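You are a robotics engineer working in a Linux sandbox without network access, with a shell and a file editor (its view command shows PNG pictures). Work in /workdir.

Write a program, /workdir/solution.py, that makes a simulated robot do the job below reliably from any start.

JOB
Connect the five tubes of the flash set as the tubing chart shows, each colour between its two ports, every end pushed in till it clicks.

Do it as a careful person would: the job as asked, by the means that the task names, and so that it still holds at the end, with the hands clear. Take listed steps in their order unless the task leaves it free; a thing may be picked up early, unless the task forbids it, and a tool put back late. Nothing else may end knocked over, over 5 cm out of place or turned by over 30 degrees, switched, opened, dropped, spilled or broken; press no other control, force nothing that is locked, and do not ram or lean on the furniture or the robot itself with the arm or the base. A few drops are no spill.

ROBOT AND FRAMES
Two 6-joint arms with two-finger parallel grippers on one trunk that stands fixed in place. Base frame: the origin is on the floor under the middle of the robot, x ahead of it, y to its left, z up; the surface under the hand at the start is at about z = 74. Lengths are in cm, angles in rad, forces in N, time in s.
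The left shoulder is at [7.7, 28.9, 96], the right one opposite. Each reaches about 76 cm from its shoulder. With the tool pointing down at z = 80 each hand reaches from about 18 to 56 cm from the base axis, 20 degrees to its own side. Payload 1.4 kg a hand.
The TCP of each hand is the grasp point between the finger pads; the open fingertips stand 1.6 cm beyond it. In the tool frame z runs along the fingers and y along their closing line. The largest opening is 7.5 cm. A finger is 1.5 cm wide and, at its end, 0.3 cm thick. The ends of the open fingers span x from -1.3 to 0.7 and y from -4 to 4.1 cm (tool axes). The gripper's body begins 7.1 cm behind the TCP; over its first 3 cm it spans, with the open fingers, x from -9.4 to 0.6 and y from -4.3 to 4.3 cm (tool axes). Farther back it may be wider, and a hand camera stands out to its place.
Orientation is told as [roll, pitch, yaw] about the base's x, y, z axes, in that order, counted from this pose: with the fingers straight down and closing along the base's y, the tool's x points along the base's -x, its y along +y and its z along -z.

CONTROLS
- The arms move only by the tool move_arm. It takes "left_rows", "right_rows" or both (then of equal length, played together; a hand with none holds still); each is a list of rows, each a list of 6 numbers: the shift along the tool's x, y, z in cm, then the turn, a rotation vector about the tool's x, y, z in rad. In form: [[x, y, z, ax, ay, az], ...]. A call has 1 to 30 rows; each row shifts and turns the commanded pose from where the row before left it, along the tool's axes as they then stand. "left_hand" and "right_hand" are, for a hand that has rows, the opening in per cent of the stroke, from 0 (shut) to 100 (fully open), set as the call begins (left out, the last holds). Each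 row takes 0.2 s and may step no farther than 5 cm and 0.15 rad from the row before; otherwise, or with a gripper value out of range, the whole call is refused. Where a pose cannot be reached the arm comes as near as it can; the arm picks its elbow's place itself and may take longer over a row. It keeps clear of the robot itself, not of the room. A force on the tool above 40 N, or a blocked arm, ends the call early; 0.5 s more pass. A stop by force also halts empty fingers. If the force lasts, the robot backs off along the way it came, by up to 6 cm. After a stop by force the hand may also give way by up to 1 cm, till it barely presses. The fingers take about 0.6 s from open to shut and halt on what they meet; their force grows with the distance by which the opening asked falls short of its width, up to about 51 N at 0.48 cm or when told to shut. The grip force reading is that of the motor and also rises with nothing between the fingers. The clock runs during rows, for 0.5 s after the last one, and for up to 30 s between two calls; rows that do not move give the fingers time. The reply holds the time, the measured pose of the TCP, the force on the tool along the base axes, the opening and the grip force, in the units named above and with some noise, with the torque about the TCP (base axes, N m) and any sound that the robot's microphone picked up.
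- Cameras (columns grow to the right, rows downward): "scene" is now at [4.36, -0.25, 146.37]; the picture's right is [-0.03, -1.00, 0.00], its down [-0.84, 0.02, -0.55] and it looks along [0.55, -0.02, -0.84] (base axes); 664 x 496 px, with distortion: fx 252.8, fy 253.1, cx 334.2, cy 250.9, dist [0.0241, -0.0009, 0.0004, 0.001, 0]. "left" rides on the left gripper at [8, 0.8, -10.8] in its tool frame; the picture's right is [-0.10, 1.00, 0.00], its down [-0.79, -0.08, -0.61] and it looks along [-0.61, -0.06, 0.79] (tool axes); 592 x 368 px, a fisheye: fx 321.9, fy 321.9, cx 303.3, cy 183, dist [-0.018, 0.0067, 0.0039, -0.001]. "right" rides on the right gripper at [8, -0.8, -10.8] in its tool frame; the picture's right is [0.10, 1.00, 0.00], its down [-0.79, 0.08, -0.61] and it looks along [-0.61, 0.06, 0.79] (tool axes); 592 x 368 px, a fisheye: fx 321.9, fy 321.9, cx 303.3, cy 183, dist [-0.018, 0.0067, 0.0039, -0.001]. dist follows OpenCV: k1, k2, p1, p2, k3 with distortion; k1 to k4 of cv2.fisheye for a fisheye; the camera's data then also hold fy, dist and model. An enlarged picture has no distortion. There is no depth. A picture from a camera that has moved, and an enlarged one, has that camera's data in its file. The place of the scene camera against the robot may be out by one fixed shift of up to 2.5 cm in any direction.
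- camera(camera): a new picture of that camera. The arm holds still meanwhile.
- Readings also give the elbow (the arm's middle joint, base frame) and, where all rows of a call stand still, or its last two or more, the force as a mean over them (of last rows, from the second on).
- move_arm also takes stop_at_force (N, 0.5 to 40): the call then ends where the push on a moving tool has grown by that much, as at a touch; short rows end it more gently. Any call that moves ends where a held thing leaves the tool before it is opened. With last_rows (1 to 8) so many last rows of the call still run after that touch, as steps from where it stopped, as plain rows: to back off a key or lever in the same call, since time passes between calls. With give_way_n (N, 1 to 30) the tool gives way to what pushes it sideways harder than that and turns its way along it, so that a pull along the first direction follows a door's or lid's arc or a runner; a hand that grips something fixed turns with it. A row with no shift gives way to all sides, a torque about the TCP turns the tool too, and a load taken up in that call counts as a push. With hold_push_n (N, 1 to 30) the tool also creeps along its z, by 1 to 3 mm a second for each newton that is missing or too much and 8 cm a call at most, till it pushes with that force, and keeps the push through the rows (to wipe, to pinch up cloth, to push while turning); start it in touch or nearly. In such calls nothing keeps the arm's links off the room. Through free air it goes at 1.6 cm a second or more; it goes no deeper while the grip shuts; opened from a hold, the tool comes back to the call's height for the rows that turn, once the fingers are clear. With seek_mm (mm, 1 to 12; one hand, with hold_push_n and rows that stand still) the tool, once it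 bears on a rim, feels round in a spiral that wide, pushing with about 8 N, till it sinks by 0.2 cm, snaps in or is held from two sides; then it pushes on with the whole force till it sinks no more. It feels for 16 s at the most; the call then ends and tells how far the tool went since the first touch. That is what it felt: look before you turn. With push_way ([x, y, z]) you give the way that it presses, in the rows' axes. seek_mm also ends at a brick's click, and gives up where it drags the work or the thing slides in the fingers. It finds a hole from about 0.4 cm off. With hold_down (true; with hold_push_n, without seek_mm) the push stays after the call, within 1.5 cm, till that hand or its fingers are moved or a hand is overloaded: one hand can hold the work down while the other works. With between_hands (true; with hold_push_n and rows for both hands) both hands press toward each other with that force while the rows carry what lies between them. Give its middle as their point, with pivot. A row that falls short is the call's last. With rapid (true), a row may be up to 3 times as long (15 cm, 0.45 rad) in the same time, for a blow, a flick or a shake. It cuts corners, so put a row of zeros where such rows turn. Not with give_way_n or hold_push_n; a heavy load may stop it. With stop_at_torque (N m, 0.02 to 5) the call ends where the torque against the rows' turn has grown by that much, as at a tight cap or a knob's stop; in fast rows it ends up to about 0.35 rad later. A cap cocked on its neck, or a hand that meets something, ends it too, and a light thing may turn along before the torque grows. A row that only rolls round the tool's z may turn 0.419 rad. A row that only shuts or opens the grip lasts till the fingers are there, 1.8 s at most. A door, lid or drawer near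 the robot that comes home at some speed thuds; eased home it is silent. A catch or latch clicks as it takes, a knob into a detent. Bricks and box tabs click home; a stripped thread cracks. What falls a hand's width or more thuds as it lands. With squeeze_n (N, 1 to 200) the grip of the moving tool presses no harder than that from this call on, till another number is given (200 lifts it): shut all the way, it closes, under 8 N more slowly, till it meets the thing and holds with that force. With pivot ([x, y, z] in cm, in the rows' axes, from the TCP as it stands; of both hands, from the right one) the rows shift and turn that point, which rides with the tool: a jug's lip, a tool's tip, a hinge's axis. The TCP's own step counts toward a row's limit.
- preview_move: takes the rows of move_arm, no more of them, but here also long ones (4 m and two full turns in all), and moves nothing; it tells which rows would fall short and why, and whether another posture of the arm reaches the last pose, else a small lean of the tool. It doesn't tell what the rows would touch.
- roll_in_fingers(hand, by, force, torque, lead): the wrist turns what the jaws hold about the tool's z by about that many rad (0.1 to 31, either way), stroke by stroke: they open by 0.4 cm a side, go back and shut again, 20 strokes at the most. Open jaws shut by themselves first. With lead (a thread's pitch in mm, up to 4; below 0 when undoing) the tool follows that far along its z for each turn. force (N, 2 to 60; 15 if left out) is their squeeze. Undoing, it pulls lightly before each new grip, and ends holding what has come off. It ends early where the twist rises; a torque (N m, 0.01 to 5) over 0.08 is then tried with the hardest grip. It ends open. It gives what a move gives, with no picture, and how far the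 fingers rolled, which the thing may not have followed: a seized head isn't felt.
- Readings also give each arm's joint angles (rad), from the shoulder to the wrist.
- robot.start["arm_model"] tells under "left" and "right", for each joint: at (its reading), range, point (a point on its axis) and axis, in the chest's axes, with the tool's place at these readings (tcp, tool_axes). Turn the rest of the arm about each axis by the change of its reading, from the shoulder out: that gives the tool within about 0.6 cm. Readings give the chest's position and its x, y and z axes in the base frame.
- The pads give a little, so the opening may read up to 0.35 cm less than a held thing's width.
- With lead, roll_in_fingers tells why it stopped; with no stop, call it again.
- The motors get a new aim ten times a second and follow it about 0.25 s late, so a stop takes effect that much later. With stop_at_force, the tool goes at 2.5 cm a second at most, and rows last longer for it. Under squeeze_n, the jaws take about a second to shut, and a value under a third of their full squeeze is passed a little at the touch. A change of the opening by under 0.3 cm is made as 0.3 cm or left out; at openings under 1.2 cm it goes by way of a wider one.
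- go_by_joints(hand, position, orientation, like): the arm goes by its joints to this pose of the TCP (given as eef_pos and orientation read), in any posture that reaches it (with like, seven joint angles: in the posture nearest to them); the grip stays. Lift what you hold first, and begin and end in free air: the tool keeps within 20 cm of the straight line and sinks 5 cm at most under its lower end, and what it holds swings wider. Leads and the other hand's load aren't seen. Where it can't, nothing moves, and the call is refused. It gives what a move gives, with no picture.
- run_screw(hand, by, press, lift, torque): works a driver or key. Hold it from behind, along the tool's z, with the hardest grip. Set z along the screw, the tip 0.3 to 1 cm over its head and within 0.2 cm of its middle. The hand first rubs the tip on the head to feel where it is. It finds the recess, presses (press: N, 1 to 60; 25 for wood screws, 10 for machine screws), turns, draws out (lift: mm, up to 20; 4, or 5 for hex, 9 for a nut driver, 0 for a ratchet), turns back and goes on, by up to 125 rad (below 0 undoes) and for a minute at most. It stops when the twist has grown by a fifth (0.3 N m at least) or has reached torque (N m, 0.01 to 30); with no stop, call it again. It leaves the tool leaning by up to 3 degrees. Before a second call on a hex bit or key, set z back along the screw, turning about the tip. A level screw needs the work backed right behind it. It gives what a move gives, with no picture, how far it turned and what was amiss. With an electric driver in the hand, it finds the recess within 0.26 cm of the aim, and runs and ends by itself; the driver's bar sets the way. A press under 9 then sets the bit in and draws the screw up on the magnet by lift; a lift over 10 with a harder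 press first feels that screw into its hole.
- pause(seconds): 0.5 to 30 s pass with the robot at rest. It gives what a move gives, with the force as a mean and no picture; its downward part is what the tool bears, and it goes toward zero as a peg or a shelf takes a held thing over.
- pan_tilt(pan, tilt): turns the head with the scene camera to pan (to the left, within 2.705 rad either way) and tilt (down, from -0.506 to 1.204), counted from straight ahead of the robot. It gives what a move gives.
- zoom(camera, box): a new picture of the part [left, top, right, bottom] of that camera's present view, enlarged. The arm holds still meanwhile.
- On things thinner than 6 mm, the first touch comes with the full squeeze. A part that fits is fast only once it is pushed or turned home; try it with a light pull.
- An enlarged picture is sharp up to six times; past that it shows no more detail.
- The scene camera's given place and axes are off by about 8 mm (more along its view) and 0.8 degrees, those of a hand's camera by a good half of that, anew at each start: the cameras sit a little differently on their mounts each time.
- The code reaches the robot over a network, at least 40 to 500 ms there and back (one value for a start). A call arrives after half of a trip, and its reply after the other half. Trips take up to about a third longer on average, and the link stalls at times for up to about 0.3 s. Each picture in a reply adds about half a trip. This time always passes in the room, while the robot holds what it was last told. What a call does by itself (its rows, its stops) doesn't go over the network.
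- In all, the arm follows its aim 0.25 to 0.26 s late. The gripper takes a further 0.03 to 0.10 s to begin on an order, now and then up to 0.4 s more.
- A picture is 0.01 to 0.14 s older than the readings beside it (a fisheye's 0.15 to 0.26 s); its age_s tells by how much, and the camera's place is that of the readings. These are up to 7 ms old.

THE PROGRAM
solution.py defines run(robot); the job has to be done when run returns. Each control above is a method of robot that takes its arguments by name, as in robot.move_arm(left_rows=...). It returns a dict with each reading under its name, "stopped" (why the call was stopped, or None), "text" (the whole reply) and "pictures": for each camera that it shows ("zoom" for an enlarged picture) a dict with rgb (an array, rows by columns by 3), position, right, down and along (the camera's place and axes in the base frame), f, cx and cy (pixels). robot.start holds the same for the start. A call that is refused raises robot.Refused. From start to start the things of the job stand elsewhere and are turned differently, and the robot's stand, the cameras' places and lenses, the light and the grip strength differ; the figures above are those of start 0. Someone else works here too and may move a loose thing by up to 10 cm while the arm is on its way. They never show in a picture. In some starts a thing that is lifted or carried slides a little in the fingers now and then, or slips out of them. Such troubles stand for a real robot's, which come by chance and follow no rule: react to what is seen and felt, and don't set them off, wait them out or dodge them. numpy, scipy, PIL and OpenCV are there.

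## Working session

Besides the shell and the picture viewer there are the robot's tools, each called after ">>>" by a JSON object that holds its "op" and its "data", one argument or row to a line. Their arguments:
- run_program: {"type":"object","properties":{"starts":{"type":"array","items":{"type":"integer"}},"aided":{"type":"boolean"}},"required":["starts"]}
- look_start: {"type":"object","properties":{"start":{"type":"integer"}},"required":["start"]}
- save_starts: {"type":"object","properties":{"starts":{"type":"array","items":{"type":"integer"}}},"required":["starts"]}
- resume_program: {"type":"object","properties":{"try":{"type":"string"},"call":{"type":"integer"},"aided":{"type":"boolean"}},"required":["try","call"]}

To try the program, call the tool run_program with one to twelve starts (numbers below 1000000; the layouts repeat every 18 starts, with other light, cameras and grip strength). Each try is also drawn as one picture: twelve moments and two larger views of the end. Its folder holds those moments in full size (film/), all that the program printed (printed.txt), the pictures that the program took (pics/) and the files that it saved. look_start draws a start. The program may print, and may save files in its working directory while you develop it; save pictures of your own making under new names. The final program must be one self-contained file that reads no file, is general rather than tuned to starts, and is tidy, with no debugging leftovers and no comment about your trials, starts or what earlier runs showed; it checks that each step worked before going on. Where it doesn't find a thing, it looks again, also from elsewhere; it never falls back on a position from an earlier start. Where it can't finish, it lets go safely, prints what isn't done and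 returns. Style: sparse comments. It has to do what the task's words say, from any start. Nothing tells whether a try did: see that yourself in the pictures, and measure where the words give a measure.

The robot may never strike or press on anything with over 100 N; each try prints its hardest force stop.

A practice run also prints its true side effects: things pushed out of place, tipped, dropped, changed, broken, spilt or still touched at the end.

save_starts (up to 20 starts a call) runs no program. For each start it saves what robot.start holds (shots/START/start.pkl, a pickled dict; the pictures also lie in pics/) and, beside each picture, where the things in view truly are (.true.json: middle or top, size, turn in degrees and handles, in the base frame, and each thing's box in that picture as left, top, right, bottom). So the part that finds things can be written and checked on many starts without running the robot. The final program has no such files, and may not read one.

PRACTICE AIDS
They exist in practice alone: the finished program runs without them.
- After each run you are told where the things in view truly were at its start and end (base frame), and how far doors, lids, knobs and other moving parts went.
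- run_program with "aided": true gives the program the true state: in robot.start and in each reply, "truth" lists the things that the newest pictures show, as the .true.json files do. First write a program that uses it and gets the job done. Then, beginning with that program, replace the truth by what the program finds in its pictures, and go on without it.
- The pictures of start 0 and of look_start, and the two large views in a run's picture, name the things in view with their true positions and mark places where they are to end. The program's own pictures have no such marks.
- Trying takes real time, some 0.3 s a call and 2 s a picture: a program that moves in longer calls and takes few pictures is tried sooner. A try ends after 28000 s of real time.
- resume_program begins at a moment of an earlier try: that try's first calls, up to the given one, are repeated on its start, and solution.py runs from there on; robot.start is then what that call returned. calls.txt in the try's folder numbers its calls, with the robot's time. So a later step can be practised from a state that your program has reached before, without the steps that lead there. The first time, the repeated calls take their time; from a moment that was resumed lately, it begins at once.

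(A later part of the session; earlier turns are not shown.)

```bash
cd /workdir; cat scene.py
```

```text
from core import *
from collections import Counter
from contextlib import suppress
from dataclasses import dataclass
from functools import partial
from scipy.sparse import coo_matrix, csgraph


def on_level(eye, points, z):
    """Where the rays from the eye through the points meet the level z."""
    rays = points - eye
    return eye + rays * ((z - eye[2]) / rays[..., 2])[..., None]


def locate_set(views):
    """The set's origin and yaw in the base frame, and the camera's pose in the set's frame; None if it does not show."""
    guess = vec(50, 28, BENCH_Z)
    views = [v.at(v.R, v.t - guess) for v in views]
    rings = np.vstack([find_rings(v, (-90, 32), (-16, 20)) for v in views])
    spots = on_level(views[0].t, np.c_[0 * rings[:, 0], rings[:, :2]], PORT_Z)
    pairs = match_rings(np.c_[spots[:, 1], spots[:, 0] + PORT_Z, rings[:, 2]], 30)
    if len(pairs) < 7:
        return None
    along, origin = np.polyfit(PORT_Y[pairs[:, 0]], spots[pairs[:, 1]], 1)
    yaw = np.arctan2(-along[0], along[1])
    origin = origin - PORT_Z * Z
    back = rot(-yaw * Z)
    prior = views[0].at(back @ views[0].R, back @ (views[0].t - origin))
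    hits = on_front((spots - views[0].t) @ views[0].R, prior.R, prior.t)
    rough = pose_from_rings(prior, hits[:, 1:], pairs, (1.5, 0.015))
    R, t, _, count = fit_front([v.at(rough.R, rough.t) for v in views], prior, (1.5, 0.015))
    return (origin + guess, yaw, R, t) if count > 60 else None


def climb(score, start, spread, rounds=7, count=150):
    """Cross-entropy search for the highest score near start."""
    random = np.random.default_rng(0)
    best, scatter = np.array(start, float), np.diag(np.square(spread))
    for _ in range(rounds):
        trials = np.vstack([best, random.multivariate_normal(best, scatter, count)])
        values = score(trials)
        elite = trials[np.argsort(-values)[:count // 8]]
        best, scatter = elite[:5].mean(0), 0.7 * np.cov(elite.T) + 0.3 * scatter
    return best, score(best[None])[0]


CHART = {"red": ("SOLVENTS A", "PUMP A"), "blue": ("SOLVENTS B", "PUMP B"), "black": ("DETECTOR OUT", "COLLECT IN"),
         "yellow": ("PUMP OUT", "COLUMN IN"), "green": ("DETECTOR IN", "COLUMN OUT")}
LENGTHS = {"red": 32, "blue": 32, "green": 38, "yellow": 39.5, "black": 40.5}
PROUD = 0.11
HUES = {"red": 0.57, "yellow": 1.43, "green": 2.9, "blue": -2.04}
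RADIUS, BODY, NOSE, BOOT = 0.65, 1.3, 2.2, 2.3  # of a plug, from its middle


def grid(*axes):
    return np.stack(np.meshgrid(*axes, indexing="ij"), -1).reshape(-1, len(axes))


def ramp(value, low, high):
    return np.clip((value - low) / (high - low), 0, 1)


def plug_outline():
    """Spots on a plug's outline as (along, across, bulge of an end face), their normals and weights."""
    parts = []
    for side in (-1, 1):
        out = vec(0, side, 0)
        parts += [(vec(u, 0.7 * side, 0), out, 1.0) for u in np.linspace(-1.1, 1.1, 7)]
        parts += [(vec(u, r * side, 0), out, 0.7) for u, r in ((-1.9, 0.37), (-2.2, 0.31), (-2.7, 0.25), (-3.2, 0.25))]
        parts += [(vec(u, 0.25 * side, 0), out, -0.7) for u in (2.7, 3.2)]
        parts += [(vec(BODY, v * side, np.sqrt(0.49 - v * v)), X, 1.0) for v in (0.15, 0.36, 0.52)]
        parts += [(vec(-BODY, v * side, -np.sqrt(0.49 - v * v)), -X, 1.0) for v in (0.56,)]
    points, normals, weights = map(np.array, zip(*parts))
    return points, normals, weights / weights[weights > 0].sum()


OUTLINE, OUTLINE_NORMALS, OUTLINE_WEIGHTS = plug_outline()
INSIDE = grid(np.linspace(-1.1, 1.1, 6), [-0.45, -0.15, 0.15, 0.45], [0])


def spaced(line, step):
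    """Evenly spaced spots along a line, about a step apart."""
    run = np.r_[0, np.abs(np.diff(line)).cumsum()]
    return np.interp(np.linspace(0, run[-1], max(2, round(run[-1] / step) + 1)), run, line)


@dataclass
class Plug:
    centre: complex
    yaw: float
    score: float = 1.0

    def at(self, ahead):
        return self.centre + ahead * towards(self.yaw)


@dataclass
class Tube:
    colour: str
    spots: np.ndarray  # 0.5 cm apart, from the middle of one plug to that of the other
    ends: list  # each a loose Plug, the name of a port, or None where the end does not show
    covers: list  # (spot, colour) wherever another tube lies over this one

    def turned(self):
        return Tube(self.colour, self.spots[::-1], self.ends[::-1], self.covers)

    def from_loose_ends(self):
        return [tube for tube in (self, self.turned()) if not isinstance(tube.ends[0], str)]

    @property
    def anchored(self):
        return any(isinstance(end, str) for end in self.ends)

    def outline(self):
        body = flat(grid(np.linspace(-1.0, NOSE, 8), [-0.4, 0.4]))
        return np.concatenate([spaced(self.spots, 0.25), *[end.at(body) for end in self.ends if isinstance(end, Plug)]])


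class Plan:
    """The bench from above: for each colour, how surely each spot shows it."""

    SCALE = 10

    def __init__(self, views, low, high):
        self.eye, self.low = views[0].t, np.array(low, float)
        self.x, self.y = np.meshgrid(*[np.arange(a, b, 1 / self.SCALE) for a, b in zip(low, high)], indexing="ij")
        points = np.stack([self.x, self.y, np.full_like(self.x, RADIUS)], -1)
        layers = np.array([v.read(v.rgb.astype(np.float32), points) for v in views])
        seen = np.isfinite(layers).sum(0)
        light = np.log(np.nan_to_num(layers).sum(0) / np.maximum(seen, 1) + 10).astype(np.float32)
        seen = seen[..., 0] > 0
        ahead = seen & (self.x < -0.5)
        light -= np.median(light[ahead if ahead.any() else seen], 0)
        plain = seen & (np.ptp(light, axis=-1) < 0.15) & (np.abs(light).max(-1) < 0.5)
        self.plain = plain
        light[~seen] = 0
        ground = np.where((plain & ahead)[..., None], light, np.nan)[::4, ::4]
        blank = np.isnan(ground[..., 0])
        ground = ground[tuple(ndimage.distance_transform_edt(blank, return_indices=True)[1])]
        ground = ndimage.median_filter(np.nan_to_num(ground), (11, 11, 1))
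        light -= cv2.resize(ground, light.shape[1::-1])
        a, b = light[..., 0] - light[..., 1], light[..., :2].mean(-1) - light[..., 2]
        hue, chroma = np.arctan2(b, a), np.hypot(a, b)
        self.shows = {c: ramp(chroma, 0.15, 0.45) * ramp(np.abs(wrap(hue - h)), 0.5, 0.3) for c, h in HUES.items()}
        self.shows["black"] = ramp(light.max(-1), -0.06, -0.26) * ramp(chroma, 0.3, 0.15)
        self.ink = dict(self.shows, black=-1.5 * np.minimum(light.max(-1), 0))
        disc = cv2.getStructuringElement(cv2.MORPH_ELLIPSE, (11, 11))
        self.solid = dict(self.shows, black=cv2.morphologyEx(self.shows["black"], cv2.MORPH_CLOSE, disc))
        near = cv2.dilate(np.max([self.shows[c] for c in HUES], 0), np.ones((5, 5)))
        sure = dict(self.shows, black=ramp(self.ink["black"], 0.7, 1.0) * (1 - near))
        self.others = {c: np.max([sure[o] for o in sure if o != c], 0) for c in sure}
        dark = ramp(self.ink["black"], 0.35, 0.8)
        self.tubes = dict({c: self.shows[c] * (1 - dark) for c in HUES}, black=dark)

    def read(self, image, points):
        cells = (points[..., :2] - self.low) * self.SCALE
        return np.nan_to_num(sample(image, cells[..., ::-1].reshape(-1, cells.shape[-2], 2))).reshape(cells.shape[:-1])

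    def likeness(self, colour, poses, z=RADIUS):
        """How much each (x, y, yaw) looks like a level plug of this colour."""
        centre = np.c_[poses[:, :2], np.full(len(poses), z)]
        axis = np.c_[np.cos(poses[:, 2]), np.sin(poses[:, 2]), 0 * poses[:, 2]]
        sight = unit(centre - self.eye)
        across = unit(np.cross(axis, sight))
        end_on = (axis * sight).sum(1)[:, None]
        bulge = (axis - end_on * sight) * np.abs(end_on) / np.sqrt(1 - end_on**2)
        frame = np.stack([axis, across, bulge], 1)

        def at(image, spots):
            return self.read(image, on_level(self.eye, centre[:, None] + spots @ frame, RADIUS))

        step, ink = 0.14 * OUTLINE_NORMALS, self.ink[colour]
        edges = np.tanh(2 * np.maximum(at(ink, OUTLINE - step) - at(ink, OUTLINE + step), 0))
        return 0.75 * edges @ OUTLINE_WEIGHTS + 0.25 * at(self.solid[colour], INSIDE).mean(1)

    def plugs(self, colour, allowed):
        """The likeliest plugs of a colour that have their middle on an allowed spot."""
        thick = (cv2.GaussianBlur(self.solid[colour], (0, 0), 0.4 * self.SCALE) > 0.6) & allowed
        spots = self.low + np.argwhere(thick[::2, ::2]) * 2 / self.SCALE
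        if not len(spots):
            return []
        yaws = np.arange(32) * np.pi / 16
        scores = np.array([self.likeness(colour, np.c_[spots, np.full(len(spots), yaw)]) for yaw in yaws])
        best, found = scores.max(0), []
        while best.max() > 0.4 and len(found) < 6:
            k = best.argmax()
            pose, score = climb(lambda p: self.likeness(colour, p), [*spots[k], yaws[scores[:, k].argmax()]],
                                (0.15, 0.15, 0.1), 4, 100)
            found.append(Plug(flat(pose), wrap(pose[2]), score))
            offset = (spots - spots[k]) @ rot(pose[2] * Z)[:2, :2]
            best[(np.abs(offset) < (3.0, 1.0)).all(1)] = 0
        return sorted(found, key=lambda p: -p.score)

    def trace(self, colour, allowed, start=None, end=None):
        """Spots 0.5 cm apart along a tube from start, up to end or as far as it shows."""
        own = (cv2.GaussianBlur(self.tubes[colour], (0, 0), 0.12 * self.SCALE) * allowed)[::2, ::2].ravel()
        cost = 1 / (0.02 + own**2 + 0.12 * self.others[colour][::2, ::2].ravel())
        spots = (self.x + 1j * self.y)[::2, ::2].ravel()
        cell = np.arange(len(own)).reshape(self.x[::2, ::2].shape)
        a = np.r_[cell[:-1, :-1], cell[:-1, :-1], cell[:-1, :-1], cell[1:, :-1]].ravel()
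        b = np.r_[cell[1:, :-1], cell[:-1, 1:], cell[1:, 1:], cell[:-1, 1:]].ravel()
        graph = coo_matrix(((cost[a] + cost[b]) / 2 * np.abs(spots[a] - spots[b]), (a, b)), (len(own),) * 2)
        first = own.argmax() if start is None else np.abs(spots - start).argmin()
        total, before = csgraph.dijkstra(graph, False, first, return_predecessors=True)
        path = [np.argmax(np.where((own > 0.6) & (total < 150), total, -1)) if end is None else np.abs(spots - end).argmin()]
        while before[path[-1]] >= 0:
            path.append(before[path[-1]])
        if len(path) < 15 or end is None and own[path[0]] < 0.6:
            return spots[:0]
        return spaced(ndimage.gaussian_filter1d(spots[path[::-1]], 1.5, mode="nearest"), 0.5)


class Layout:
    """Which ports are filled, how the tubes run, and which lies over which."""

    def __init__(self, plan, edges, believed):
        beside = ((plan.y > MODULES[0][0] + 0.6) & (plan.y < 26)) | (plan.y < MODULES[-1][1] - 0.6)
        self.bench = (plan.x > edges[0]) & (plan.y > edges[1]) & ((plan.x < -0.4) | beside)
        self.plan, self.filled, self.tubes, self.lines = plan, {}, [], {}
        for colour, ports in CHART.items():
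            for port in ports:
                self.inspect(colour, port, 0.45 if port in believed else 0.75)
            self.follow(colour)
        for tube in self.tubes:
            tube.covers += self.covers(tube)

    def inspect(self, colour, port, least):
        """Notes a plug in this port, with how far it stands out from being home."""
        (x, y, yaw), score = climb(partial(self.plan.likeness, colour, z=PORT_Z), [-BODY - 0.1, PORTS[port], 0],
                                   (0.35, 0.1, 0.05), 6, 200)
        out = 0.06 - BODY - x
        if score > least and -0.4 < out < 1.1 and abs(y - PORTS[port]) < 0.45 and abs(yaw) < 0.35:
            self.filled[port] = out if score > 0.7 else 0.0

    def follow(self, colour):
        plan, allowed, length = self.plan, self.bench.copy(), LENGTHS[colour] - 2 * BOOT
        ends, boots = [port for port in CHART[colour] if port in self.filled], []
        for port in ends:
            middle, boot = flat(on_level(plan.eye, stack([-BODY, -BODY - BOOT], PORTS[port], PORT_Z), RADIUS))
            allowed &= np.abs(plan.x + 1j * plan.y - middle) > 2.0
            boots.append(boot)
        for plug in plan.plugs(colour, allowed) if len(ends) < 2 else []:
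            if len(ends) == 2 or plug.score < 0.6:
                break
            boot = plug.at(-BOOT)
            if plug.score > 0.8 or not ends or abs(len(plan.trace(colour, self.bench, boots[0], boot)) / 2 - length) < 4:
                ends.append(plug)
                boots.append(boot)
        line = plan.trace(colour, self.bench, *(boots or plan.trace(colour, self.bench)[-1:]))
        line = line if len(ends) == 2 else line[:int(2 * length)]
        if len(line) < 6:
            return
        ends += [None] * (2 - len(ends))
        height, middles, run = 0.25, [], np.arange(len(line)) / 2
        for end, part, far in zip(ends, (line, line[::-1]), (run, run[::-1])):
            if isinstance(end, str):
                height = height + (PORT_Z - 0.25) * np.cos(ramp(far, 0, 11) * np.pi / 2)**2
                middles.append(complex(-BODY, PORTS[end]))
            else:
                height = height + (RADIUS - 0.25) * ramp(far, 4, 0)
                middles.append(end.centre if end else part[0] + BOOT * towards(np.angle(part[0] - part[3])))
        spots = np.r_[middles[0], flat(on_level(plan.eye, upright(line, RADIUS), height)), middles[1]]
        self.lines[colour] = line
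        self.tubes.append(Tube(colour, spaced(spots, 0.5), ends, []))

    def covers(self, tube):
        noses = [[end.at(NOSE)] if isinstance(end, Plug) else [] for end in tube.ends]
        line = spaced(np.r_[noses[0], self.lines[tube.colour], noses[1]], 0.125)
        shows = {colour: self.plan.read(self.plan.tubes[colour], upright(line, 0)) for colour in self.lines}
        for colour, other in self.lines.items():
            near = np.abs(line[:, None] - other).min(1) < 2.5
            labels, count = ndimage.label(ndimage.binary_closing(
                near & (shows[tube.colour] < 0.35) & (shows[colour] > 0.6), np.ones(7)))
            yield from ((line[labels == k + 1].mean(), colour) for k in range(count))

    def undone(self):
        return [port for port in PORTS if self.filled.get(port, np.inf) > PROUD]


def plug_edges():
    """Spots on the edges that a plug shows from behind, their directions, and the normals of the faces there."""
    a = np.arange(7) * np.pi / 3
    corner = np.c_[0 * a, np.sin(a), np.cos(a)]
    face = unit(corner[:-1] + corner[1:])
    edges = []
    for k in range(6):
        for s in np.linspace(0.1, 0.9, 5):
            spot, way = (1 - s) * corner[k] + s * corner[k + 1], corner[k + 1] - corner[k]
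            edges += [(0.75 * spot + 1.18 * X, way, face[k], face[k]), (0.75 * spot - 1.18 * X, way, face[k], -X),
                      (0.66 * spot - BODY * X, way, -X, -X)]
        edges += [(0.75 * corner[k] + u * X, X, face[k - 1], face[k]) for u in (-0.7, 0, 0.7)]
    for b in np.linspace(-1.9, 1.9, 12):
        out = vec(0, np.sin(b), np.cos(b))
        edges += [(r * out - u * X, np.cross(X, out), -X, -X) for u, r in ((BODY, 0.45), (2.22, 0.3))]
    return [np.array(part) for part in zip(*edges)]


EDGES = plug_edges()


def edge_strengths(view, blurs):
    light = cv2.GaussianBlur(np.log(view.rgb.astype(np.float32) + 12), (0, 0), 1.3)
    gx, gy = cv2.Sobel(light, -1, 1, 0), cv2.Sobel(light, -1, 0, 1)
    tensor = np.dstack([(gx * gx).sum(2), (gx * gy).sum(2), (gy * gy).sum(2)])
    power = tensor[..., :1] + tensor[..., 2:]
    return [cv2.GaussianBlur(tensor / (power + 4 * np.median(power) + 1e-6), (0, 0), blur) for blur in blurs]


def fit_held(view, centre, axes):
    """The middle and the axis of a plug seen from close behind, near the given pose, and how well they fit."""
    points, ways, *faces = EDGES
    rear = centre - BODY * axes[:, 0]
    shifts = np.array([unit(rear - view.t), axes[:, 1], axes[:, 2]])

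    def place(x):
        R = axes @ Rotation.from_euler("xyz", x[:, 3:]).as_matrix()
        return rear + x[:, :3] @ shifts + BODY * R[:, :, 0], R

    def score(image, x):
        middle, R = place(x)
        spots = middle[:, None] + points @ R.transpose(0, 2, 1)
        uv = view.project(spots)
        dx, dy = unit(view.project(spots + 0.01 * ways @ R.transpose(0, 2, 1)) - uv).transpose(2, 0, 1)
        xx, xy, yy = np.nan_to_num(sample(image, uv)).transpose(2, 0, 1)
        along = ((xx - yy) * (dy * dy - dx * dx) - 4 * xy * dx * dy) / (xx + yy + 0.5)
        eye = (view.t - middle)[:, None] @ R - points
        return (along * (np.maximum(*[(eye * face).sum(-1) for face in faces]) > 0)).sum(1) / 100

    coarse, medium, fine = [partial(score, image) for image in edge_strengths(view, (9, 4, 1.8))]
    spread, fits = vec(0.4, 0.05, 0.22, 0.2, 0.08, 0.03), []
    outline = climb(coarse, np.zeros(6), spread, 6, 300)[0]
    for pitch in np.linspace(-0.2, 0.25, 6):
        x = climb(medium, np.r_[outline[:4], pitch, 0], spread * (1, 0.5, 0.3, 0.3, 0.4, 0.5), 5, 120)[0]
        fits.append(climb(fine, x, 0.15 * spread, 5, 100))
    x, value = max(fits, key=lambda fit: fit[1])
    middle, R = place(x[None])
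    return middle[0], R[0, :, 0], value
```

```bash
cd /workdir; sed -n 1,420p job.py
```

```text
from scene import *

TILT, STEEP, BEHIND, OPEN = 0.7, 0.2, 0.3, 2.3
AHEAD = np.eye(6)[0]
FRONT_VIEW = [100, 30, 510, 300]


def finger_points():
    levels = [-7.1, -5.4, -4.8, -3.8, -2.1, -0.9, 0.3, 1.6]
    fronts, thicknesses = [-9.5, -9.5, -7.6, -5.6, -3.6, -2.3, -1.0, -0.1], [2.3, 2.3, 1.9, 1.4, 0.9, 0.7, 0.5, 0.3]
    slices = []
    for z in np.linspace(levels[0], levels[-1], 15):
        front = np.interp(z, levels, fronts)
        slices.append(grid(np.linspace(front, TIP[0], 3 - int(front)), [np.interp(z, levels, thicknesses)], [z]))
    return np.vstack(slices)


FINGER = finger_points()
HOUSING = np.vstack([grid(np.linspace(-9.5, 0.6, 7), np.linspace(-4.3, 4.3, 6), [-7.1, -10.1]),
                     grid(np.linspace(3.5, 10, 5), np.linspace(-2.6, 2.6, 4), [-10.6, -13.6])])


def pose_at(point, z, yaw, tilt, lean=0.0):
    return vec(point[0], point[1], z, wrap(yaw), tilt, lean)


def port_pose(port, back=0.0):
    return vec(-BODY - BEHIND - back, PORTS[port], PORT_Z - 0.5, 0, TILT, 0)


def bearing_of(v):
    return np.arctan2(v[1], v[0])


def other_port(colour, port):
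    return next(p for p in CHART[colour] if p != port)


@dataclass
class Hold:
    """A place to take a tube by: its plug, or the tube itself at some distance behind the plug."""
    plug: Plug
    point: np.ndarray
    yaw: float
    behind: float

    @classmethod
    def of(cls, plug, behind=BEHIND):
        return cls(plug, plug.centre - behind * heading(plug.yaw), plug.yaw, behind)

    @property
    def width(self):
        return 2 * RADIUS if self.behind < BODY else 0.5

    @property
    def gap(self):
        return self.width + 1.0


@dataclass
class Step:
    cost: float
    kind: str
    arm: Arm
    hold: Hold
    start: np.ndarray
    end: object


class Planner:
    """Weighs what can be done with the tubes as they lie."""

    def __init__(self, arms, edges):
        self.arms, self.edges = arms, edges
        self.layout, self.tries = None, Counter()

    def room(self, pose, gap):
        """The least distance from the set, the plugs in it and what stands near, as the hand comes down to this pose."""
        finger = FINGER + gap / 2 * Y
        p, R = frame(pose)
        x, y, z = (p + np.vstack([finger, finger * (1, -1, 1), HOUSING]) @ R.T).T
        beside = np.maximum(y - MODULES[0][0], MODULES[-1][1] - y)
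        housing = np.maximum(np.maximum(-x, z - SET_TOP), beside)
        nook = np.min([beside, 27 - y, np.maximum(10 - x, 16 - y)], 0)
        apart = np.minimum(housing, np.maximum(2.5 - x, nook) + 2 * (z > 12))
        over = np.minimum(x + 4.5, 0)**2 + np.maximum(z - PORT_Z, 0)**2
        for port in self.layout.filled:
            apart = np.minimum(apart, np.sqrt(over + (y - PORTS[port])**2) - 0.9)
        return apart.min()

    def crowding(self, colour, point, yaw, across, length):
        """How much of the strips to both sides of a point is taken by tubes of other colours."""
        across, plan = np.linspace(*across, 5), self.layout.plan
        spots = grid(np.linspace(-length, length, 7), np.r_[across, -across], [0]) @ rot(yaw * Z).T
        return plan.read(plan.others[colour], spots + vec(point[0], point[1], 0)).mean()

    def trouble(self, hold):
        """The cost of other tubes under or between the fingers."""
        beside = self.crowding(hold.plug.colour, hold.point, hold.yaw, (hold.width / 2, hold.gap / 2 + 0.5), 0.8)
        between = self.crowding(hold.plug.colour, hold.point, hold.yaw, (0.05, 0.3), 0.8)
        return 30 * beside + 15 * between + 0.6 * abs(hold.behind - BEHIND)**0.5

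    def pinned(self, hold):
        """The cost of other tubes that would be lifted with this end."""
        return 12 * len(self.layout.lying_over(hold.plug, hold.behind + 0.5))

    def hanging(self, plug):
        return not plug.score and (plug.centre[:2] < np.add(self.edges, 1.5)).any()

    def fits(self, arm, pose, gap):
        return arm.reaches(pose) and arm.reaches(raised(pose, CLEAR), 0.04) and self.room(pose, gap) > 0.35

    def path(self, arm, start, end):
        """Poses for carrying from above start to above end, as low as the set allows; None if there are none."""
        path = np.linspace(start, end, 10)
        path[1:-1, 0] = np.minimum(path[1:-1, 0], -5.5)
        if abs(end[3] - start[3]) < 2.2:
            for z in (4.5, 6.5, 9):
                poses = [raised(pose, z) for pose in path]
                if all(arm.reaches(pose, 0.03) and self.room(pose, 1.4) > 0.5 for pose in poses[1:-1]):
                    return poses
        return None

    @staticmethod
    def serves(arm, port):
        return arm.reaches(port_pose(port, -1.2)) and arm.reaches(raised(port_pose(port), CLEAR), 0.04)

    def stretch(self, arm, port):
        return 0.02 * abs(PORTS[port] - arm.side * 30 + arm.rig.calibration.x[1])

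    def can_connect(self, arm, point, yaw, port, slack=0.0):
        return self.serves(arm, port) and all(self.fits(arm, pose_at(point, 0, yaw + turn, TILT), OPEN)
                                              for turn in {-slack, slack})

    def mate(self, plug):
        """Where the tube's other end lies."""
        others = (p.centre for p in self.layout.loose if p.colour == plug.colour and p is not plug)
        return next(others, plug.centre - LENGTHS[plug.colour] * heading(plug.yaw))

    def port_for(self, plug):
        """The port for this end with which the tube does not cross itself, the way to its
        other port (1 is left), and whether that one is filled already."""
        ports = CHART[plug.colour]
        free = [port for port in ports if port not in self.layout.filled]
        port = free[0] if plug.centre[1] > self.mate(plug)[1] else free[-1]
        return port, -1 if port == ports[0] else 1, len(free) == 1

    def tail_cost(self, plug):
        """The cost of connecting this end first, by what becomes of the other."""
        (port, side, second), mate = self.port_for(plug), self.mate(plug)
        if second:
            return 0
        length = LENGTHS[plug.colour]
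        pushed = length - 9 - side * (mate[1] - PORTS[port])
        landing = vec(np.clip(mate[0], -13, -7), PORTS[port] + side * (length - 9), 0)
        served = any(self.can_connect(arm, landing, side * 1.4, other_port(plug.colour, port)) for arm in self.arms)
        return (0.15 * max(pushed - 5, 0)**2 + 2.5 * (not served)
                + 6 * self.crowding(plug.colour, landing, np.pi / 2, (0.2, 1.8), 2.0))

    def connections(self, plug):
        port = self.port_for(plug)[0]
        cost = 3 * (1 - plug.score) + self.tail_cost(plug)
        for hold in [Hold.of(plug, behind) for behind in (0.0, BEHIND, 0.7) if plug.score]:
            start, extra = pose_at(hold.point, 0, hold.yaw, TILT), self.trouble(hold) + self.pinned(hold)
            for arm in self.arms:
                if self.can_connect(arm, hold.point, hold.yaw, port) and self.path(arm, start, port_pose(port, 4)):
                    yield Step(cost + extra + self.stretch(arm, port), "connect", arm, hold, start, port)

    def holds(self, plug, length):
        yield from (Hold.of(plug, behind) for behind in (-0.4, BEHIND, 0.8) if plug.score)
        for k, spot in list(enumerate(plug.cable))[2:int(2 * length):2]:
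            if (spot[:2] > np.add(self.edges, 1.3)).all():
                yield Hold(plug, vec(*spot[:2], 0), spot[2], BOOT + k / 2)

    def grasps(self, plug, length):
        """Ways to take this end steeply from above, the best first."""
        found = []
        for hold in self.holds(plug, length):
            trouble = self.trouble(hold)
            for arm in self.arms:
                for yaw in (hold.yaw, hold.yaw + np.pi):
                    leans = [0, -0.2 * np.sign(np.sin(yaw))]
                    pose = next((p for p in (pose_at(hold.point, 0, yaw, STEEP, lean) for lean in leans)
                                 if self.fits(arm, p, hold.gap)), None)
                    if pose is not None:
                        found.append((trouble + 2 * abs(pose[5]), arm, hold, pose))
        return sorted(found, key=lambda grasp: grasp[0])

    def spot_cost(self, colour, spot, yaw):
        return 25 * self.crowding(colour, spot - heading(yaw), yaw, (0.2, 2.4), 3.2) + 0.025 * (spot[0] + 10)**2

    def places(self, plug):
        """Free spots where this end would stay as it is put down, the best first."""
        port, side, second = self.port_for(plug)
        length, mate, found = LENGTHS[plug.colour], self.mate(plug), []
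        others = np.array([p.centre for p in self.layout.loose if p.colour != plug.colour]).reshape(-1, 3)
        for spot in grid(np.arange(self.edges[0] + 4, -4.9, 1.25), np.arange(self.edges[1] + 5, 22, 2), [RADIUS]):
            way = np.linalg.norm(spot - plug.centre)
            if second:
                span = spot - vec(-5, PORTS[other_port(plug.colour, port)], RADIUS)
                taut = np.linalg.norm(span) / (length - 3.7)
                if not 0.5 < taut < 0.92 or side * span[1] > -8:
                    continue
                yaws, cost = [bearing_of(span) + side * 0.85 * np.sqrt(6 * (1 - taut))], 0
            else:
                drawn = np.linalg.norm(spot - mate) - length
                if drawn < -1.5:
                    continue
                line = unit(spot - mate - np.clip(drawn, 0, length - 5) * 0.5 * unit(plug.centre - mate))
                along = np.clip((spot - others) @ line, 0, length)
                cost = 1.0 * (np.linalg.norm(spot - along[:, None] * line - others, axis=1) < 1.8).sum()
                cost += 0.15 * max(side * (PORTS[port] - spot[1]) - 5 + 2 * length * (side * line[1] > 0) - 9, 0)**2
                yaws = [bearing_of(line), bearing_of(line) + side * 0.45]
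            for k, yaw in enumerate(yaws if way > 2.5 else []):
                found.append((cost + 0.03 * way + self.spot_cost(plug.colour, spot, yaw) + 0.4 * k, spot, yaw))
        return sorted(found, key=lambda place: place[0])[:120]

    def shifts(self, plug):
        """Moves of this end to where a hand can connect it from, or at least part of the way round."""
        port = self.port_for(plug)[0]
        grasps = [(extra + self.pinned(hold), arm, hold, start) for extra, arm, hold, start in self.grasps(plug, 3.5)]
        grasps = sorted(grasps, key=lambda grasp: grasp[0])[:8]
        places = self.places(plug) if grasps and plug.score else []
        places = [place for place in places if place[0] < 8]
        for most, base in ((np.pi, 2), (1.0, 6)):
            for cost, spot, yaw in places:
                if any(self.can_connect(arm, spot, yaw, port, 0.2) for arm in self.arms):
                    for extra, arm, hold, start in grasps:
                        turn = np.clip(wrap(yaw - hold.yaw), -most, most)
                        end = pose_at(spot - hold.behind * heading(hold.yaw + turn), 0, start[3] + turn, STEEP)
                        if extra < grasps[0][0] + 4 and self.fits(arm, end, hold.gap) and self.path(arm, start, end):
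                            yield Step(base + cost + extra, "shift", arm, hold, start, end)
                            return

    def pulls(self, plug):
        """Pulls on the tube that draw this end out from under others, or back over the bench's edge."""
        grasps, hanging, anchored = self.grasps(plug, 18), self.hanging(plug), self.port_for(plug)[2]
        exposed = any(extra < 2 and hold.behind < BODY and not self.pinned(hold) for extra, _, hold, _ in grasps)
        for extra, arm, hold, start in grasps[:10]:
            slack = LENGTHS[plug.colour] - BOOT - plug.unseen - hold.behind
            for turn, way in grid(np.linspace(-1.0, 1.0, 5), [8, 12] if hanging else [4, 7]):
                point = hold.point - way * heading(hold.yaw + turn)
                line = unit((plug.centre - point) * (1, 1, 0))
                centre = point + line * (np.linalg.norm((plug.centre - hold.point)[:2]) + hanging * plug.unseen)
                cost = self.spot_cost(plug.colour, centre, bearing_of(line))
                if hanging:
                    cost = np.sqrt(cost) - 4
                elif max(point[0], hold.point[0]) > -9:
                    cost += 15 * self.crowding(plug.colour, (point + hold.point) / 2, hold.yaw + turn, (0.2, 1.2), way / 2)
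                twist = np.clip(wrap(bearing_of(line) - hold.yaw), -0.6, 0.6)
                end = pose_at(point, 0, start[3] + twist, STEEP)
                taut = anchored and len(plug.cable) and np.linalg.norm(point[:2] - plug.cable[-1, :2]) > slack - 1
                if (point[:2] > np.add(self.edges, 2.5)).all() and not taut and self.fits(arm, end, hold.gap):
                    end[2] = 4.5 if hanging else 1.8
                    yield Step((10 if exposed else 3) + extra + 0.5 * cost, "pull", arm, hold, start, end)

    def rakes(self, plug):
        """Strokes of the shut fingers that draw a tube away from the set's front."""
        for hold in self.holds(plug, 9):
            if hold.behind < BODY or hold.point[0] < -4:
                continue
            for arm in self.arms:
                for side in (-1, 1):
                    start = vec(min(hold.point[0] + 1.1, -0.45), hold.point[1], 0, side * np.pi / 2, 0.1, -side * 0.4)
                    end = np.r_[-6.5, start[1:]]
                    if (self.room(start, 0) > 0.1 and self.room(end, 0) > 0.5 and arm.reaches(raised(start, CLEAR))
                            and arm.reaches(start) and arm.reaches(end)):
                        yield Step(5.5 + 0.2 * hold.behind + 3 * max(0, hold.point[0] + 1.5), "rake", arm, hold, start, end)

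    def seatings(self):
        """Pushes on plugs that are in their ports but not home."""
        for colour, ports in CHART.items():
            for port in set(ports) & set(self.layout.undone()) & self.layout.filled.keys():
                out = self.layout.filled[port]
                hold = Hold.of(Plug(colour, vec(-BODY - out, PORTS[port], PORT_Z), 0))
                for arm in self.arms:
                    if self.serves(arm, port) and self.tries[port] < 3:
                        cost = (-10 if out > 0.35 else 99) + self.stretch(arm, port)
                        yield Step(cost, "seat", arm, hold, port_pose(port, out), port)

    def attempt(self, step):
        if step.kind == "seat":
            return step.end
        return step.hold.plug.colour, self.port_for(step.hold.plug)[0], step.kind

    def best_for(self, plugs):
        """The cheapest step for one tube; what was tried before costs more."""
        leading = [p for p in plugs if self.tail_cost(p) < 8 or self.hanging(p)] or plugs
        hanging, steps = any(map(self.hanging, plugs)), []
        for least, offers in ((0, self.connections), (2.5, self.shifts), (3.5, self.pulls), (6, self.rakes)):
            if hanging or all(step.cost > least for step in steps):
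                for step in [step for plug in leading for step in offers(plug)]:
                    step.cost += 2 * self.tries[self.attempt(step)] - 8 * self.hanging(step.hold.plug)
                    steps.append(step)
        return min(steps, key=lambda step: step.cost, default=None)

    def choose(self):
        """A begun tube is finished first, one at the front is freed early, one that lies under others waits."""
        steps, unfinished = list(self.seatings()), {plug.colour for plug in self.layout.loose}
        for rank, (colour, ports) in enumerate(CHART.items()):
            step = self.best_for([plug for plug in self.layout.loose if plug.colour == colour])
            if step is not None:
                at_front = step.kind != "connect" and step.hold.plug.centre[0] > -4.5
                step.cost += -4 if self.layout.filled.keys() & ports else -5 if at_front else 1.5 * rank
                if step.kind in ("connect", "shift"):
                    step.cost += 7 * len(self.layout.lying_over(step.hold.plug, LENGTHS[colour]) & unfinished)
                print(f" {colour[:3]}:{step.kind[:4]} {step.cost:.1f}", end="")  # DBG
                steps.append(step)
        best = min(steps, key=lambda step: step.cost, default=None)
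        if best is not None:
            self.tries[self.attempt(best)] += 1
        return best


class Job:
    HEAD_AIMS = [(0.0, 1.0), (0.3, 0.95), (-0.3, 0.95), (0.0, 0.8)]
    PORT_AIMS = [(0, -0.05), (0, -0.24), (-0.17, -0.1), (0.17, -0.1), (0, 0.14)]

    def __init__(self, robot):
        self.rig = Rig(robot)
        self.scene = View(robot.start["pictures"]["scene"])
        self.head_aims = list(self.HEAD_AIMS)
        self.scene_pose, self.planner, self.filled = None, None, set()

    def overview(self):
        boxes = [self.scene.box(grid([27, 60], [y - 22, y + 22], [BENCH_Z])) for y in (40, 0, -40)]
        return [View(self.rig.zoom("scene", box)) for box in boxes]

    def look_elsewhere(self):
        """Turns the head to an aim that it has not had yet."""
        if not self.head_aims:
            raise Halted("nothing more can be seen to do")
        pan, tilt = self.head_aims.pop(0)
        self.rig.call("pan_tilt", pan=pan, tilt=tilt)
        before, self.scene = self.scene, View(self.rig.call("camera", camera="scene")["pictures"]["scene"])
        if self.scene_pose:
            turn = self.scene_pose[0] @ before.R.T
            prior = self.scene.at(turn @ self.scene.R, self.scene_pose[1] + turn @ (self.scene.t - before.t))
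            self.scene_pose = fit_front([v.at(prior.R, prior.t) for v in self.overview()], prior, (0.3, 0.008))[:2]

    def find_set(self):
        for arm in self.rig.arms:
            arm.park()
        while not (found := locate_set(views := self.overview())):
            self.look_elsewhere()
        origin, yaw, *self.scene_pose = found
        self.rig.calibration = Calibration({a.hand: a.chain for a in self.rig.arms}, origin, yaw)
        plan = Plan([v.at(*self.scene_pose) for v in views], (-30, -90), (0, 30))
        edges = (plan.x[plan.plain[:, 300:900].mean(1) > 0.5, 0].min(),
                 plan.y[0, plan.plain[150:290].mean(0) > 0.5].min())
        self.planner = Planner(self.rig.arms, edges)

    def calibrate(self, arm):
        """Looks at the set's front from several poses to learn where the hand truly is."""
        calibration, views, readings = self.rig.calibration, [], []
        for y, x, z, yaw, tilt in [(14, -11, 9, 0, 0.6), (22, -8, 6, 0, 0.7), (8, -7, 5, 0, 0.7), (-4, -8, 6, -0.5, 0.5),
                                   (2, -9, 6, 0.6, 0.5), (14, -10, 9, 0, 0.2), (20, -8, 6, -0.8, 0.6)]:
            pose = vec(x, np.clip(arm.side * y - calibration.x[1], -54, -3), z, arm.side * yaw, tilt, 0)
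            if not arm.reaches(pose):
                continue
            if views:
                arm.move(pose, rest=2)
            else:
                arm.reach_out(pose, STROKE)
            views.append(arm.look(FRONT_VIEW))
            readings.append(arm.reading())
            self.sight(arm, views[-1], readings[-1], 3.0 if calibration.sightings_of(arm.hand) else 6.0)
        if len(calibration.sightings_of(arm.hand)) < 3:
            raise Halted(f"the {arm.hand} hand's camera does not see the ports")
        calibration.sightings = [s for s in calibration.sightings if s[0] != arm.hand]
        arm.shift = find_fingertips(views, arm.sense("finger_gap"))
        for view, reading in zip(views, readings):
            self.sight(arm, view.at(*arm.mount()), reading, 3.0)
        print(arm.hand, len(calibration.sightings_of(arm.hand)), len(views), arm.shift, calibration.x[:4], self.planner.edges)  # DBG

    def sight(self, arm, view, reading, reach):
        """Adds what a hand's picture shows of the set's front to the calibration."""
        p, R = self.rig.calibration.true_pose(arm.hand, *reading)
        R, t, information, count = sight_front(view.at(R @ view.R, p + R @ view.t), reach, (reach / 3, 0.05))
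        if count > 40:
            self.rig.calibration.add(arm.hand, reading, (view.R, view.t), R, t, information)

    def tip_error(self, arm):
        """How far the fingertips are seen to be from where the calibration puts them."""
        view = arm.look(FRONT_VIEW)
        prior = arm.in_set(view)
        R, t, information, count = fit_front([prior], prior, (0.35, 0.03))
        if count < 40:
            return np.zeros(3)
        self.rig.calibration.add(arm.hand, arm.reading(), arm.mount(), R, t, information)
        return t + R @ view.R.T @ (TIP - view.t) - arm.tip()

    def survey(self):
        plan = Plan([v.at(*self.scene_pose) for v in self.overview()], (-22, -78), (10, 36))
        self.planner.layout = layout = Layout(plan, self.planner.edges, self.filled)
        print(*[f"({p} gone)" for p in self.filled - set(layout.filled)], *[f"({p} out {o:.2f})" for p, o in layout.filled.items() if o > PROUD or p not in self.filled], end="")  # DBG
        self.filled = set(layout.filled)
        print("loose", *[f"{p.colour[:3]}({p.centre[0]:.1f},{p.centre[1]:.1f},{np.degrees(p.yaw):.0f}|{p.score:.2f})" for p in layout.loose])  # DBG

    def look_again(self, arm, hold):
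        """The shift and turn of a hold from where it was, as the hand's camera sees it."""
        p, R = arm.frame()
        view = arm.in_set(arm.look_at(R.T @ (hold.point - p), 5))
        plan, plug = Plan([view], hold.point[:2] - 6, hold.point[:2] + 6), hold.plug
        if hold.behind < BODY:
            pose, score = climb(partial(plan.likeness, plug.colour), [*plug.centre[:2], plug.yaw], (0.5, 0.5, 0.1), 7, 300)
            seen = Hold.of(Plug(plug.colour, vec(*pose[:2], RADIUS), pose[2]), hold.behind)
            shift, turn = seen.point - hold.point, wrap(seen.yaw - hold.yaw)
        else:
            sideways = np.linspace(-0.9, 0.9, 19)
            spots = grid(sideways, np.linspace(-1, 1, 9), [0])[:, [1, 0, 2]] @ rot(hold.yaw * Z).T + hold.point
            spots = on_level(plan.eye, spots * (1, 1, 0) + 0.25 * Z, RADIUS).reshape(len(sideways), -1, 3)
            shows = ndimage.uniform_filter1d(plan.read(plan.tubes[plug.colour], spots).mean(1), 5)
            shift, turn = sideways[(shows - 0.1 * np.abs(sideways)).argmax()] * heading(hold.yaw + np.pi / 2), 0
            score = shows.max()
        print(f" seen {shift[0]:.2f},{shift[1]:.2f},{turn:.2f}|{score:.2f}", end="")  # DBG
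        if score < 0.5 or np.linalg.norm(shift) > 1.5:
            raise Halted(f"the {plug.colour} tube is not where it was")
        return vec(*shift[:2], 0, turn, 0, 0)
```

```bash
cd /workdir; sed -n 420,620p job.py; cat dev.py; cat t28.py
```

```text
    def close_on(self, arm, hold):
        gap = arm.grip(0)
        print(" gap", gap, end="")  # DBG
        if not hold.width - 0.42 < gap < hold.width + 0.2:
            raise Halted(f"the fingers did not close on the {hold.plug.colour} tube")

    def take(self, step):
        arm, hold, pose = step.arm, step.hold, step.start
        hover = np.r_[pose[:2], 6, pose[3], min(pose[4], 0.45), pose[5]]
        arm.reach_out(hover if self.planner.fits(arm, hover, hold.gap) else raised(pose, CLEAR), hold.gap)
        pose = pose + self.look_again(arm, hold)
        if self.planner.room(pose, hold.gap) < 0.1 or not arm.reaches(pose, 0.02):
            raise Halted("there is no room for the hand")
        arm.move(raised(pose, 5), raised(pose, 2.1), step=2, rest=1)
        arm.settle(0.1, 2)
        height = arm.touch_down()
        print(" down", np.round(arm.tip() - pose[:3], 2), f'F{arm.sense("mean force")[2]:.0f}', end="")  # DBG
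        if height > 0.95:
            raise Halted("the fingers landed on something")
        self.close_on(arm, hold)
        return pose

    def carry(self, arm, poses):
        gap = arm.sense("finger_gap")
        arm.move(*poses, step=2.5, turn=0.12, rest=2)
        if arm.sense("finger_gap") < min(0.6 * gap, gap - 0.08):
            raise Halted("the tube slipped out")

    def put_down(self, arm, gap):
        arm.nudge((0.5 - arm.tip()[2]) * Z, step=0.4, rest=1)
        arm.grip(gap + 0.3)

    def shift(self, step):
        start = self.take(step)
        path = self.planner.path(step.arm, step.start, step.end)
        self.carry(step.arm, [raised(start, path[0][2]), *path[1:], raised(step.end, 1.8)])
        self.put_down(step.arm, step.hold.gap)

    def pull(self, step):
        self.carry(step.arm, [raised(self.take(step), step.end[2]), step.end, raised(step.end, 1.8)])
        self.put_down(step.arm, step.hold.gap)

    def rake(self, step):
        arm = step.arm
        arm.reach_out(raised(step.start, CLEAR) - AHEAD, 0)
        arm.move(raised(step.start, 2.1) - 0.3 * AHEAD, step=1.5, rest=1)
        arm.goal = raised(step.start, 2.1)
        arm.settle(0.1, 2)
        height = arm.touch_down()
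        print(" down", np.round(arm.tip() - step.start[:3], 2), arm.sense("mean force"), end="")  # DBG
        arm.goal = raised(step.end, height)
        arm.nudge((step.end[0] - step.start[0]) * X + 0.08 * Z, step=0.6, rest=1)

    def held(self, arm, step):
        """The nose and the axis of the plug between the fingers, in the hand's frame."""
        axes = attitude(0, TILT).T
        centre = TIP + axes @ vec(step.hold.behind, 0, 0.55)
        view = arm.look_at(centre, 2.2)
        for guess in (0, 0.4, -0.35):
            middle, axis, score = fit_held(view, centre + guess * axes[:, 2], axes)
            print(f"\n   held {(middle - centre) @ axes} p {-np.degrees(axis @ axes[:, 2]):.1f} y {np.degrees(axis @ axes[:, 1]):.1f}|{score:.2f}", end="")  # DBG
            if score > 0.33:
                return middle + NOSE * axis, axis
        if self.planner.tries[self.planner.attempt(step)] < 3:
            raise Halted("the plug does not show well between the fingers")
        return centre + NOSE * axes[:, 0], axes[:, 0]

    def connect(self, step):
        arm, port, planner = step.arm, step.end, self.planner
        ready = port_pose(port, 4)
        start = self.take(step)
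        path = planner.path(arm, step.start, ready)
        self.carry(arm, [raised(start, path[0][2]), *path[1:], ready])
        for dy, dz in self.PORT_AIMS:
            nose, axis = self.held(arm, step)
            level = attitude(0, TILT) @ axis
            tilt = TILT - np.arcsin(level[2])
            pose = vec(0, 0, 0, -bearing_of(level), np.clip(tilt, 0.6, 0.92), 0)
            error = self.tip_error(arm)
            pose[:3] = vec(-0.5, PORTS[port] + dy, PORT_Z + dz) - attitude(*pose[3:]) @ (nose - TIP) - error
            home = pose + 1.4 * AHEAD
            print(" err", error, f"room {planner.room(home, 1.3):.1f}", end="")  # DBG
            if abs(tilt - pose[4]) > 0.06 or planner.room(home, 1.3) < 0 or not arm.reaches(home, 0.02):
                raise Halted("the plug sits askew in the fingers")
            arm.move(pose - 0.7 * AHEAD, pose, step=0.8, rest=1)
            arm.settle(0.06)
            entered = self.push(arm, nose, 0.5, 20)
            if self.rig.heard("snap", "click"):
                self.filled.add(port)
                arm.grip(2.6)
                return
            self.carry(arm, [pose - AHEAD, ready])
            if entered:
                break
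        raise Halted(f"the {step.hold.plug.colour} plug did not click into {port}")

    def seat(self, step):
        arm, pose = step.arm, step.start
        arm.reach_out(raised(pose, 7) - 2 * AHEAD, OPEN)
        pose = pose - np.r_[self.tip_error(arm), 0, 0, 0]
        arm.move(raised(pose, 5), pose, step=1.2, rest=1)
        arm.settle(0.08)
        self.close_on(arm, step.hold)
        nose = TIP + attitude(0, TILT).T @ vec(BEHIND + NOSE, 0, 0.5)
        self.push(arm, nose, 0, 20 if self.planner.layout.filled[step.end] > 0.35 else 14)
        arm.grip(2.6)

    def push(self, arm, nose, clearance, most):
        """Pushes the held plug ahead, ever harder till it clicks, and eases off. False if it stays on the rim."""
        (p, R), lag, start = arm.aim, arm.aim[0] - arm.reading()[0], arm.tip()[0]
        ahead = heading(self.rig.calibration.x[3])

        def lean(force, dip=0.0):
            point, turned = p + R @ nose + (arm.tip()[0] - start - 0.025 * force + 0.15) * ahead, rot(-dip * Y) @ R
            arm.press((point - turned @ nose, turned), nose, force * ahead)

        self.rig.sounds.clear()
        arm.drive([(p + (clearance + 0.1) * ahead, R)], step=0.3, rest=1)
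        depths = []
        for force, dip in [(2, 0), (5, 0), (8, 0), (11, 0), (13.5, 0), (16, 0), (18, 0), (18, 0.06), (20, 0.06)]:
            if force > most or self.rig.heard("snap", "click"):
                break
            lean(force, dip)
            depths.append(arm.tip()[0] - start - clearance)
            if clearance and force == 8 and depths[-1] - depths[0] < 0.27 and depths[-1] < 0.45:
                print(" rim", np.array(depths), end="")  # DBG
                arm.drive([(p + clearance * ahead, R)], step=1.0, rest=1)
                return False
        print(" push", np.array(depths), self.rig.sounds, arm.sense("mean force").round(), end="")  # DBG
        lean(6)
        arm.drive([(arm.reading()[0] + lag, R)], step=0.8, rest=1)
        return True

    def let_go(self, arm):
        """Lays down whatever the hand holds, clear of the set, and opens."""
        if arm.goal is None or arm.sense("grip_force") < 5:
            return
        pose = arm.pose()
        if pose[2] > 1.0 and arm.sense("finger_gap") > 0.08:
            clear = np.r_[min(pose[0], -6.5), pose[1:4], min(pose[4], TILT), pose[5]]
            arm.move(clear, raised(clear, 1.8), step=1, rest=1)
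            self.put_down(arm, OPEN)
        else:
            arm.grip(max(arm.sense("finger_gap") + 0.6, 1.3))

    def withdraw(self, arm):
        """Frees the hand and parks it."""
        for _ in range(4):
            try:
                self.let_go(arm)
                return arm.park()
            except Halted:
                print("  (withdraw halted)", end="")  # DBG
                with suppress(Halted):
                    arm.grip(OPEN)
                    arm.nudge(2 * Z - X, step=1, rest=1)
        raise Halted(f"the {arm.hand} arm is caught")

    def perform(self, action, arm, *arguments):
        """Whether the action went through; the arm is parked in either case."""
        try:
            action(*arguments)
            return True
        except Halted as reason:
            print(f"\n  HALTED {str(reason)[:90]}", end="")  # DBG
            return False
        finally:
            self.withdraw(arm)
            print()  # DBG

    def work(self):
        self.find_set()
        for arm in self.rig.arms:
            if not any(self.perform(self.calibrate, arm, arm) for _ in range(3)):
                raise Halted(f"the {arm.hand} hand could not be located")
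        self.survey()
        for _ in range(60):
            if not self.planner.layout.undone():
                return
            step = self.planner.choose()
            if step is None:
                self.look_elsewhere()
            else:
                print(f"\n[{self.rig.state['time_s']:.0f}] {step.arm.hand} {step.kind} {step.hold.plug.colour} b{step.hold.behind}", step.start[[0, 1, 3, 5]], step.end if isinstance(step.end, str) else step.end[[0, 1, 3]], end="")  # DBG
                self.perform(getattr(self, step.kind), step.arm, step)
            self.survey()

    def run(self):
        try:
            self.work()
        except Halted as reason:
            print(f"Stopped: {reason}.")
        layout = self.planner and self.planner.layout
        undone = layout.undone() if layout else list(PORTS)
        print(f"Not done, no plug is home in: {', '.join(undone)}." if undone else "All five tubes are connected.")
import os,pickle,time,sys
from job import *
np.set_printoptions(precision=2,suppress=True,linewidth=220)
class Rec:
    """wraps the robot: keeps pictures with the readings beside them, and all calls"""
    def __init__(s,robot):
        s.r=robot;s.start=robot.start;s.Refused=robot.Refused;s.n=0;s.last=robot.start;s.job=None
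        os.makedirs('k',exist_ok=True);s.log=open('calls.pkl','wb')
        pickle.dump(robot.start,open('start.pkl','wb'))
    def __getattr__(s,name):
        def f(**k):
            r=getattr(s.r,name)(**k);s.n+=1
            if 'left_eef_pos' in r: s.last=r
            fr=sys._getframe();names=[];info={}
            while fr:
                if fr.f_code.co_filename.endswith('job.py'):
                    names.append(fr.f_code.co_name)
                    for v in('hold','port'):
                        if v in fr.f_locals and 'survey' not in names: info.setdefault(v,fr.f_locals[v])
                    if 'step' in fr.f_locals and getattr(fr.f_locals['step'],'hold',0): info.setdefault('hold',fr.f_locals['step'].hold)
                fr=fr.f_back
            read={a:b for a,b in s.last.items() if a not in('pictures','text','truth')}
            j=s.job;cal=j.rig.calibration if j else None
            pickle.dump(dict(n=s.n,name=name,fn=names,read=read,aims=[a.aim for a in j.rig.arms] if j else None,x=cal.x.copy() if cal else None),s.log);s.log.flush()
            for key,p in r.get('pictures',{}).items():
                d=dict(p);d['read']=read;d['truth']=r.get('truth');d['info']=info
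                d['rgb']=cv2.imencode('.jpg',p['rgb'][...,::-1],[1,97,cv2.IMWRITE_JPEG_SAMPLING_FACTOR,cv2.IMWRITE_JPEG_SAMPLING_FACTOR_444])[1]
                if cal and j.planner:
                    d['x']=cal.x.copy();d['filled']=set(j.filled);d['scene_pose']=j.scene_pose;d['edges']=j.planner.edges;d['tries']=dict(j.planner.tries)
                    for a in j.rig.arms:
                        if a.hand==k.get('camera'): d['mount']=a.mount();d['frame']=a.frame()
                pickle.dump(d,open(f"k/{s.n:04d}_{k.get('camera')}_{[n for n in names if n!='overview'][0]}.pkl",'wb'))
            return r
        return f
def run(robot):
    robot=Rec(robot);robot.job=Job(robot);robot.job.run()
from t24 import *
def drag2(shapes,behind,paths,anchored,par):
    k,tau,plug,reach,boot,res=par
    link=np.abs(np.diff(shapes)).mean(1,keepdims=True);arc=link*np.arange(N+1)
    angles=np.unwrap(np.angle(np.diff(shapes)))
    lever=np.clip(np.c_[arc,behind][:,:,None]-arc[:,None,:-1],0,link[:,None]);lever=lever[:,:-1]-lever[:,-1:]
    held=np.arange(N)==np.clip(behind[:,None]//link,0,N-1)
    fr=link*(res+(1-res)*ramp(np.abs(arc-behind[:,None]),0.5*reach,reach));fr[:,[0,-1]]*=plug
    stiff=np.r_[boot,np.ones(N-3),boot];bending=np.diff(np.eye(N),axis=0)
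    clamp=1e4*held;clamp[:,-1]+=1e4*anchored
    grip,turn=flat(paths),paths[...,3]-paths[:,:1,3];first=angles;course=[shapes];change=0
    for t in range(1,paths.shape[1]):
        before,angles=angles,angles+0.5*change
        for _ in range(3):
            way=np.exp(1j*angles);slip=grip[:,t,None]+np.einsum('bij,bj->bi',lever,way)-course[-1]
            w=fr/(np.abs(slip)+EPS);w[:,-1]+=300*anchored
            y=np.diff(angles-before);v=tau*stiff/(np.abs(y)+0.004);ke=k*stiff/link
            H=(lever.transpose(0,2,1)*w[:,None])@lever*np.cos(angles[:,None]-angles[:,:,None])+(bending.T*(v+ke)[:,None])@bending+clamp[:,None]*np.eye(N)
            g=(np.einsum('bi,bij->bj',w*slip,lever)/way).imag+(v*y+ke*np.diff(angles))@bending+clamp*(angles-first-held*turn[:,t,None])
            angles=angles-np.clip(np.linalg.solve(H,g[...,None])[...,0],-0.4,0.4)
        change=angles-before
        course.append(grip[:,t,None]+np.einsum('bij,bj->bi',lever,np.exp(1j*angles)))
    return np.array(course)
EPS=0.003
P,s,W,an,_=ARG
idx=np.linspace(0,24,17);W=np.array([[np.interp(idx,np.arange(25),w) for w in Wi.T] for Wi in W]).transpose(0,2,1)
if __name__=='__main__':
    def err2(par): return np.abs(drag2(P,s,W,an,par)[-1]-Q)
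    def cost(x):
        e=err2(np.exp(x));return np.log1p(e.mean(1)).mean()+0.5*np.log1p(e[:,[0,-1]].max(1)).mean()
    from scipy.optimize import minimize
    for x0 in ([900,70,6,25,2.5,0.5],[300,10,3,12,5,0.1]):
        x=np.log(x0);t0=time.time();print(cost(x),time.time()-t0)
        r=minimize(cost,x,method='Nelder-Mead',options=dict(maxfev=400,initial_simplex=x+np.vstack([np.zeros(6),np.eye(6)*0.8])))
        par=np.exp(r.x);print(r.fun,par);e=err2(par);print(np.percentile(e.mean(1),[25,50,75,90]),np.percentile(e[:,[0,-1]].max(1),[25,50,75,90]))
```

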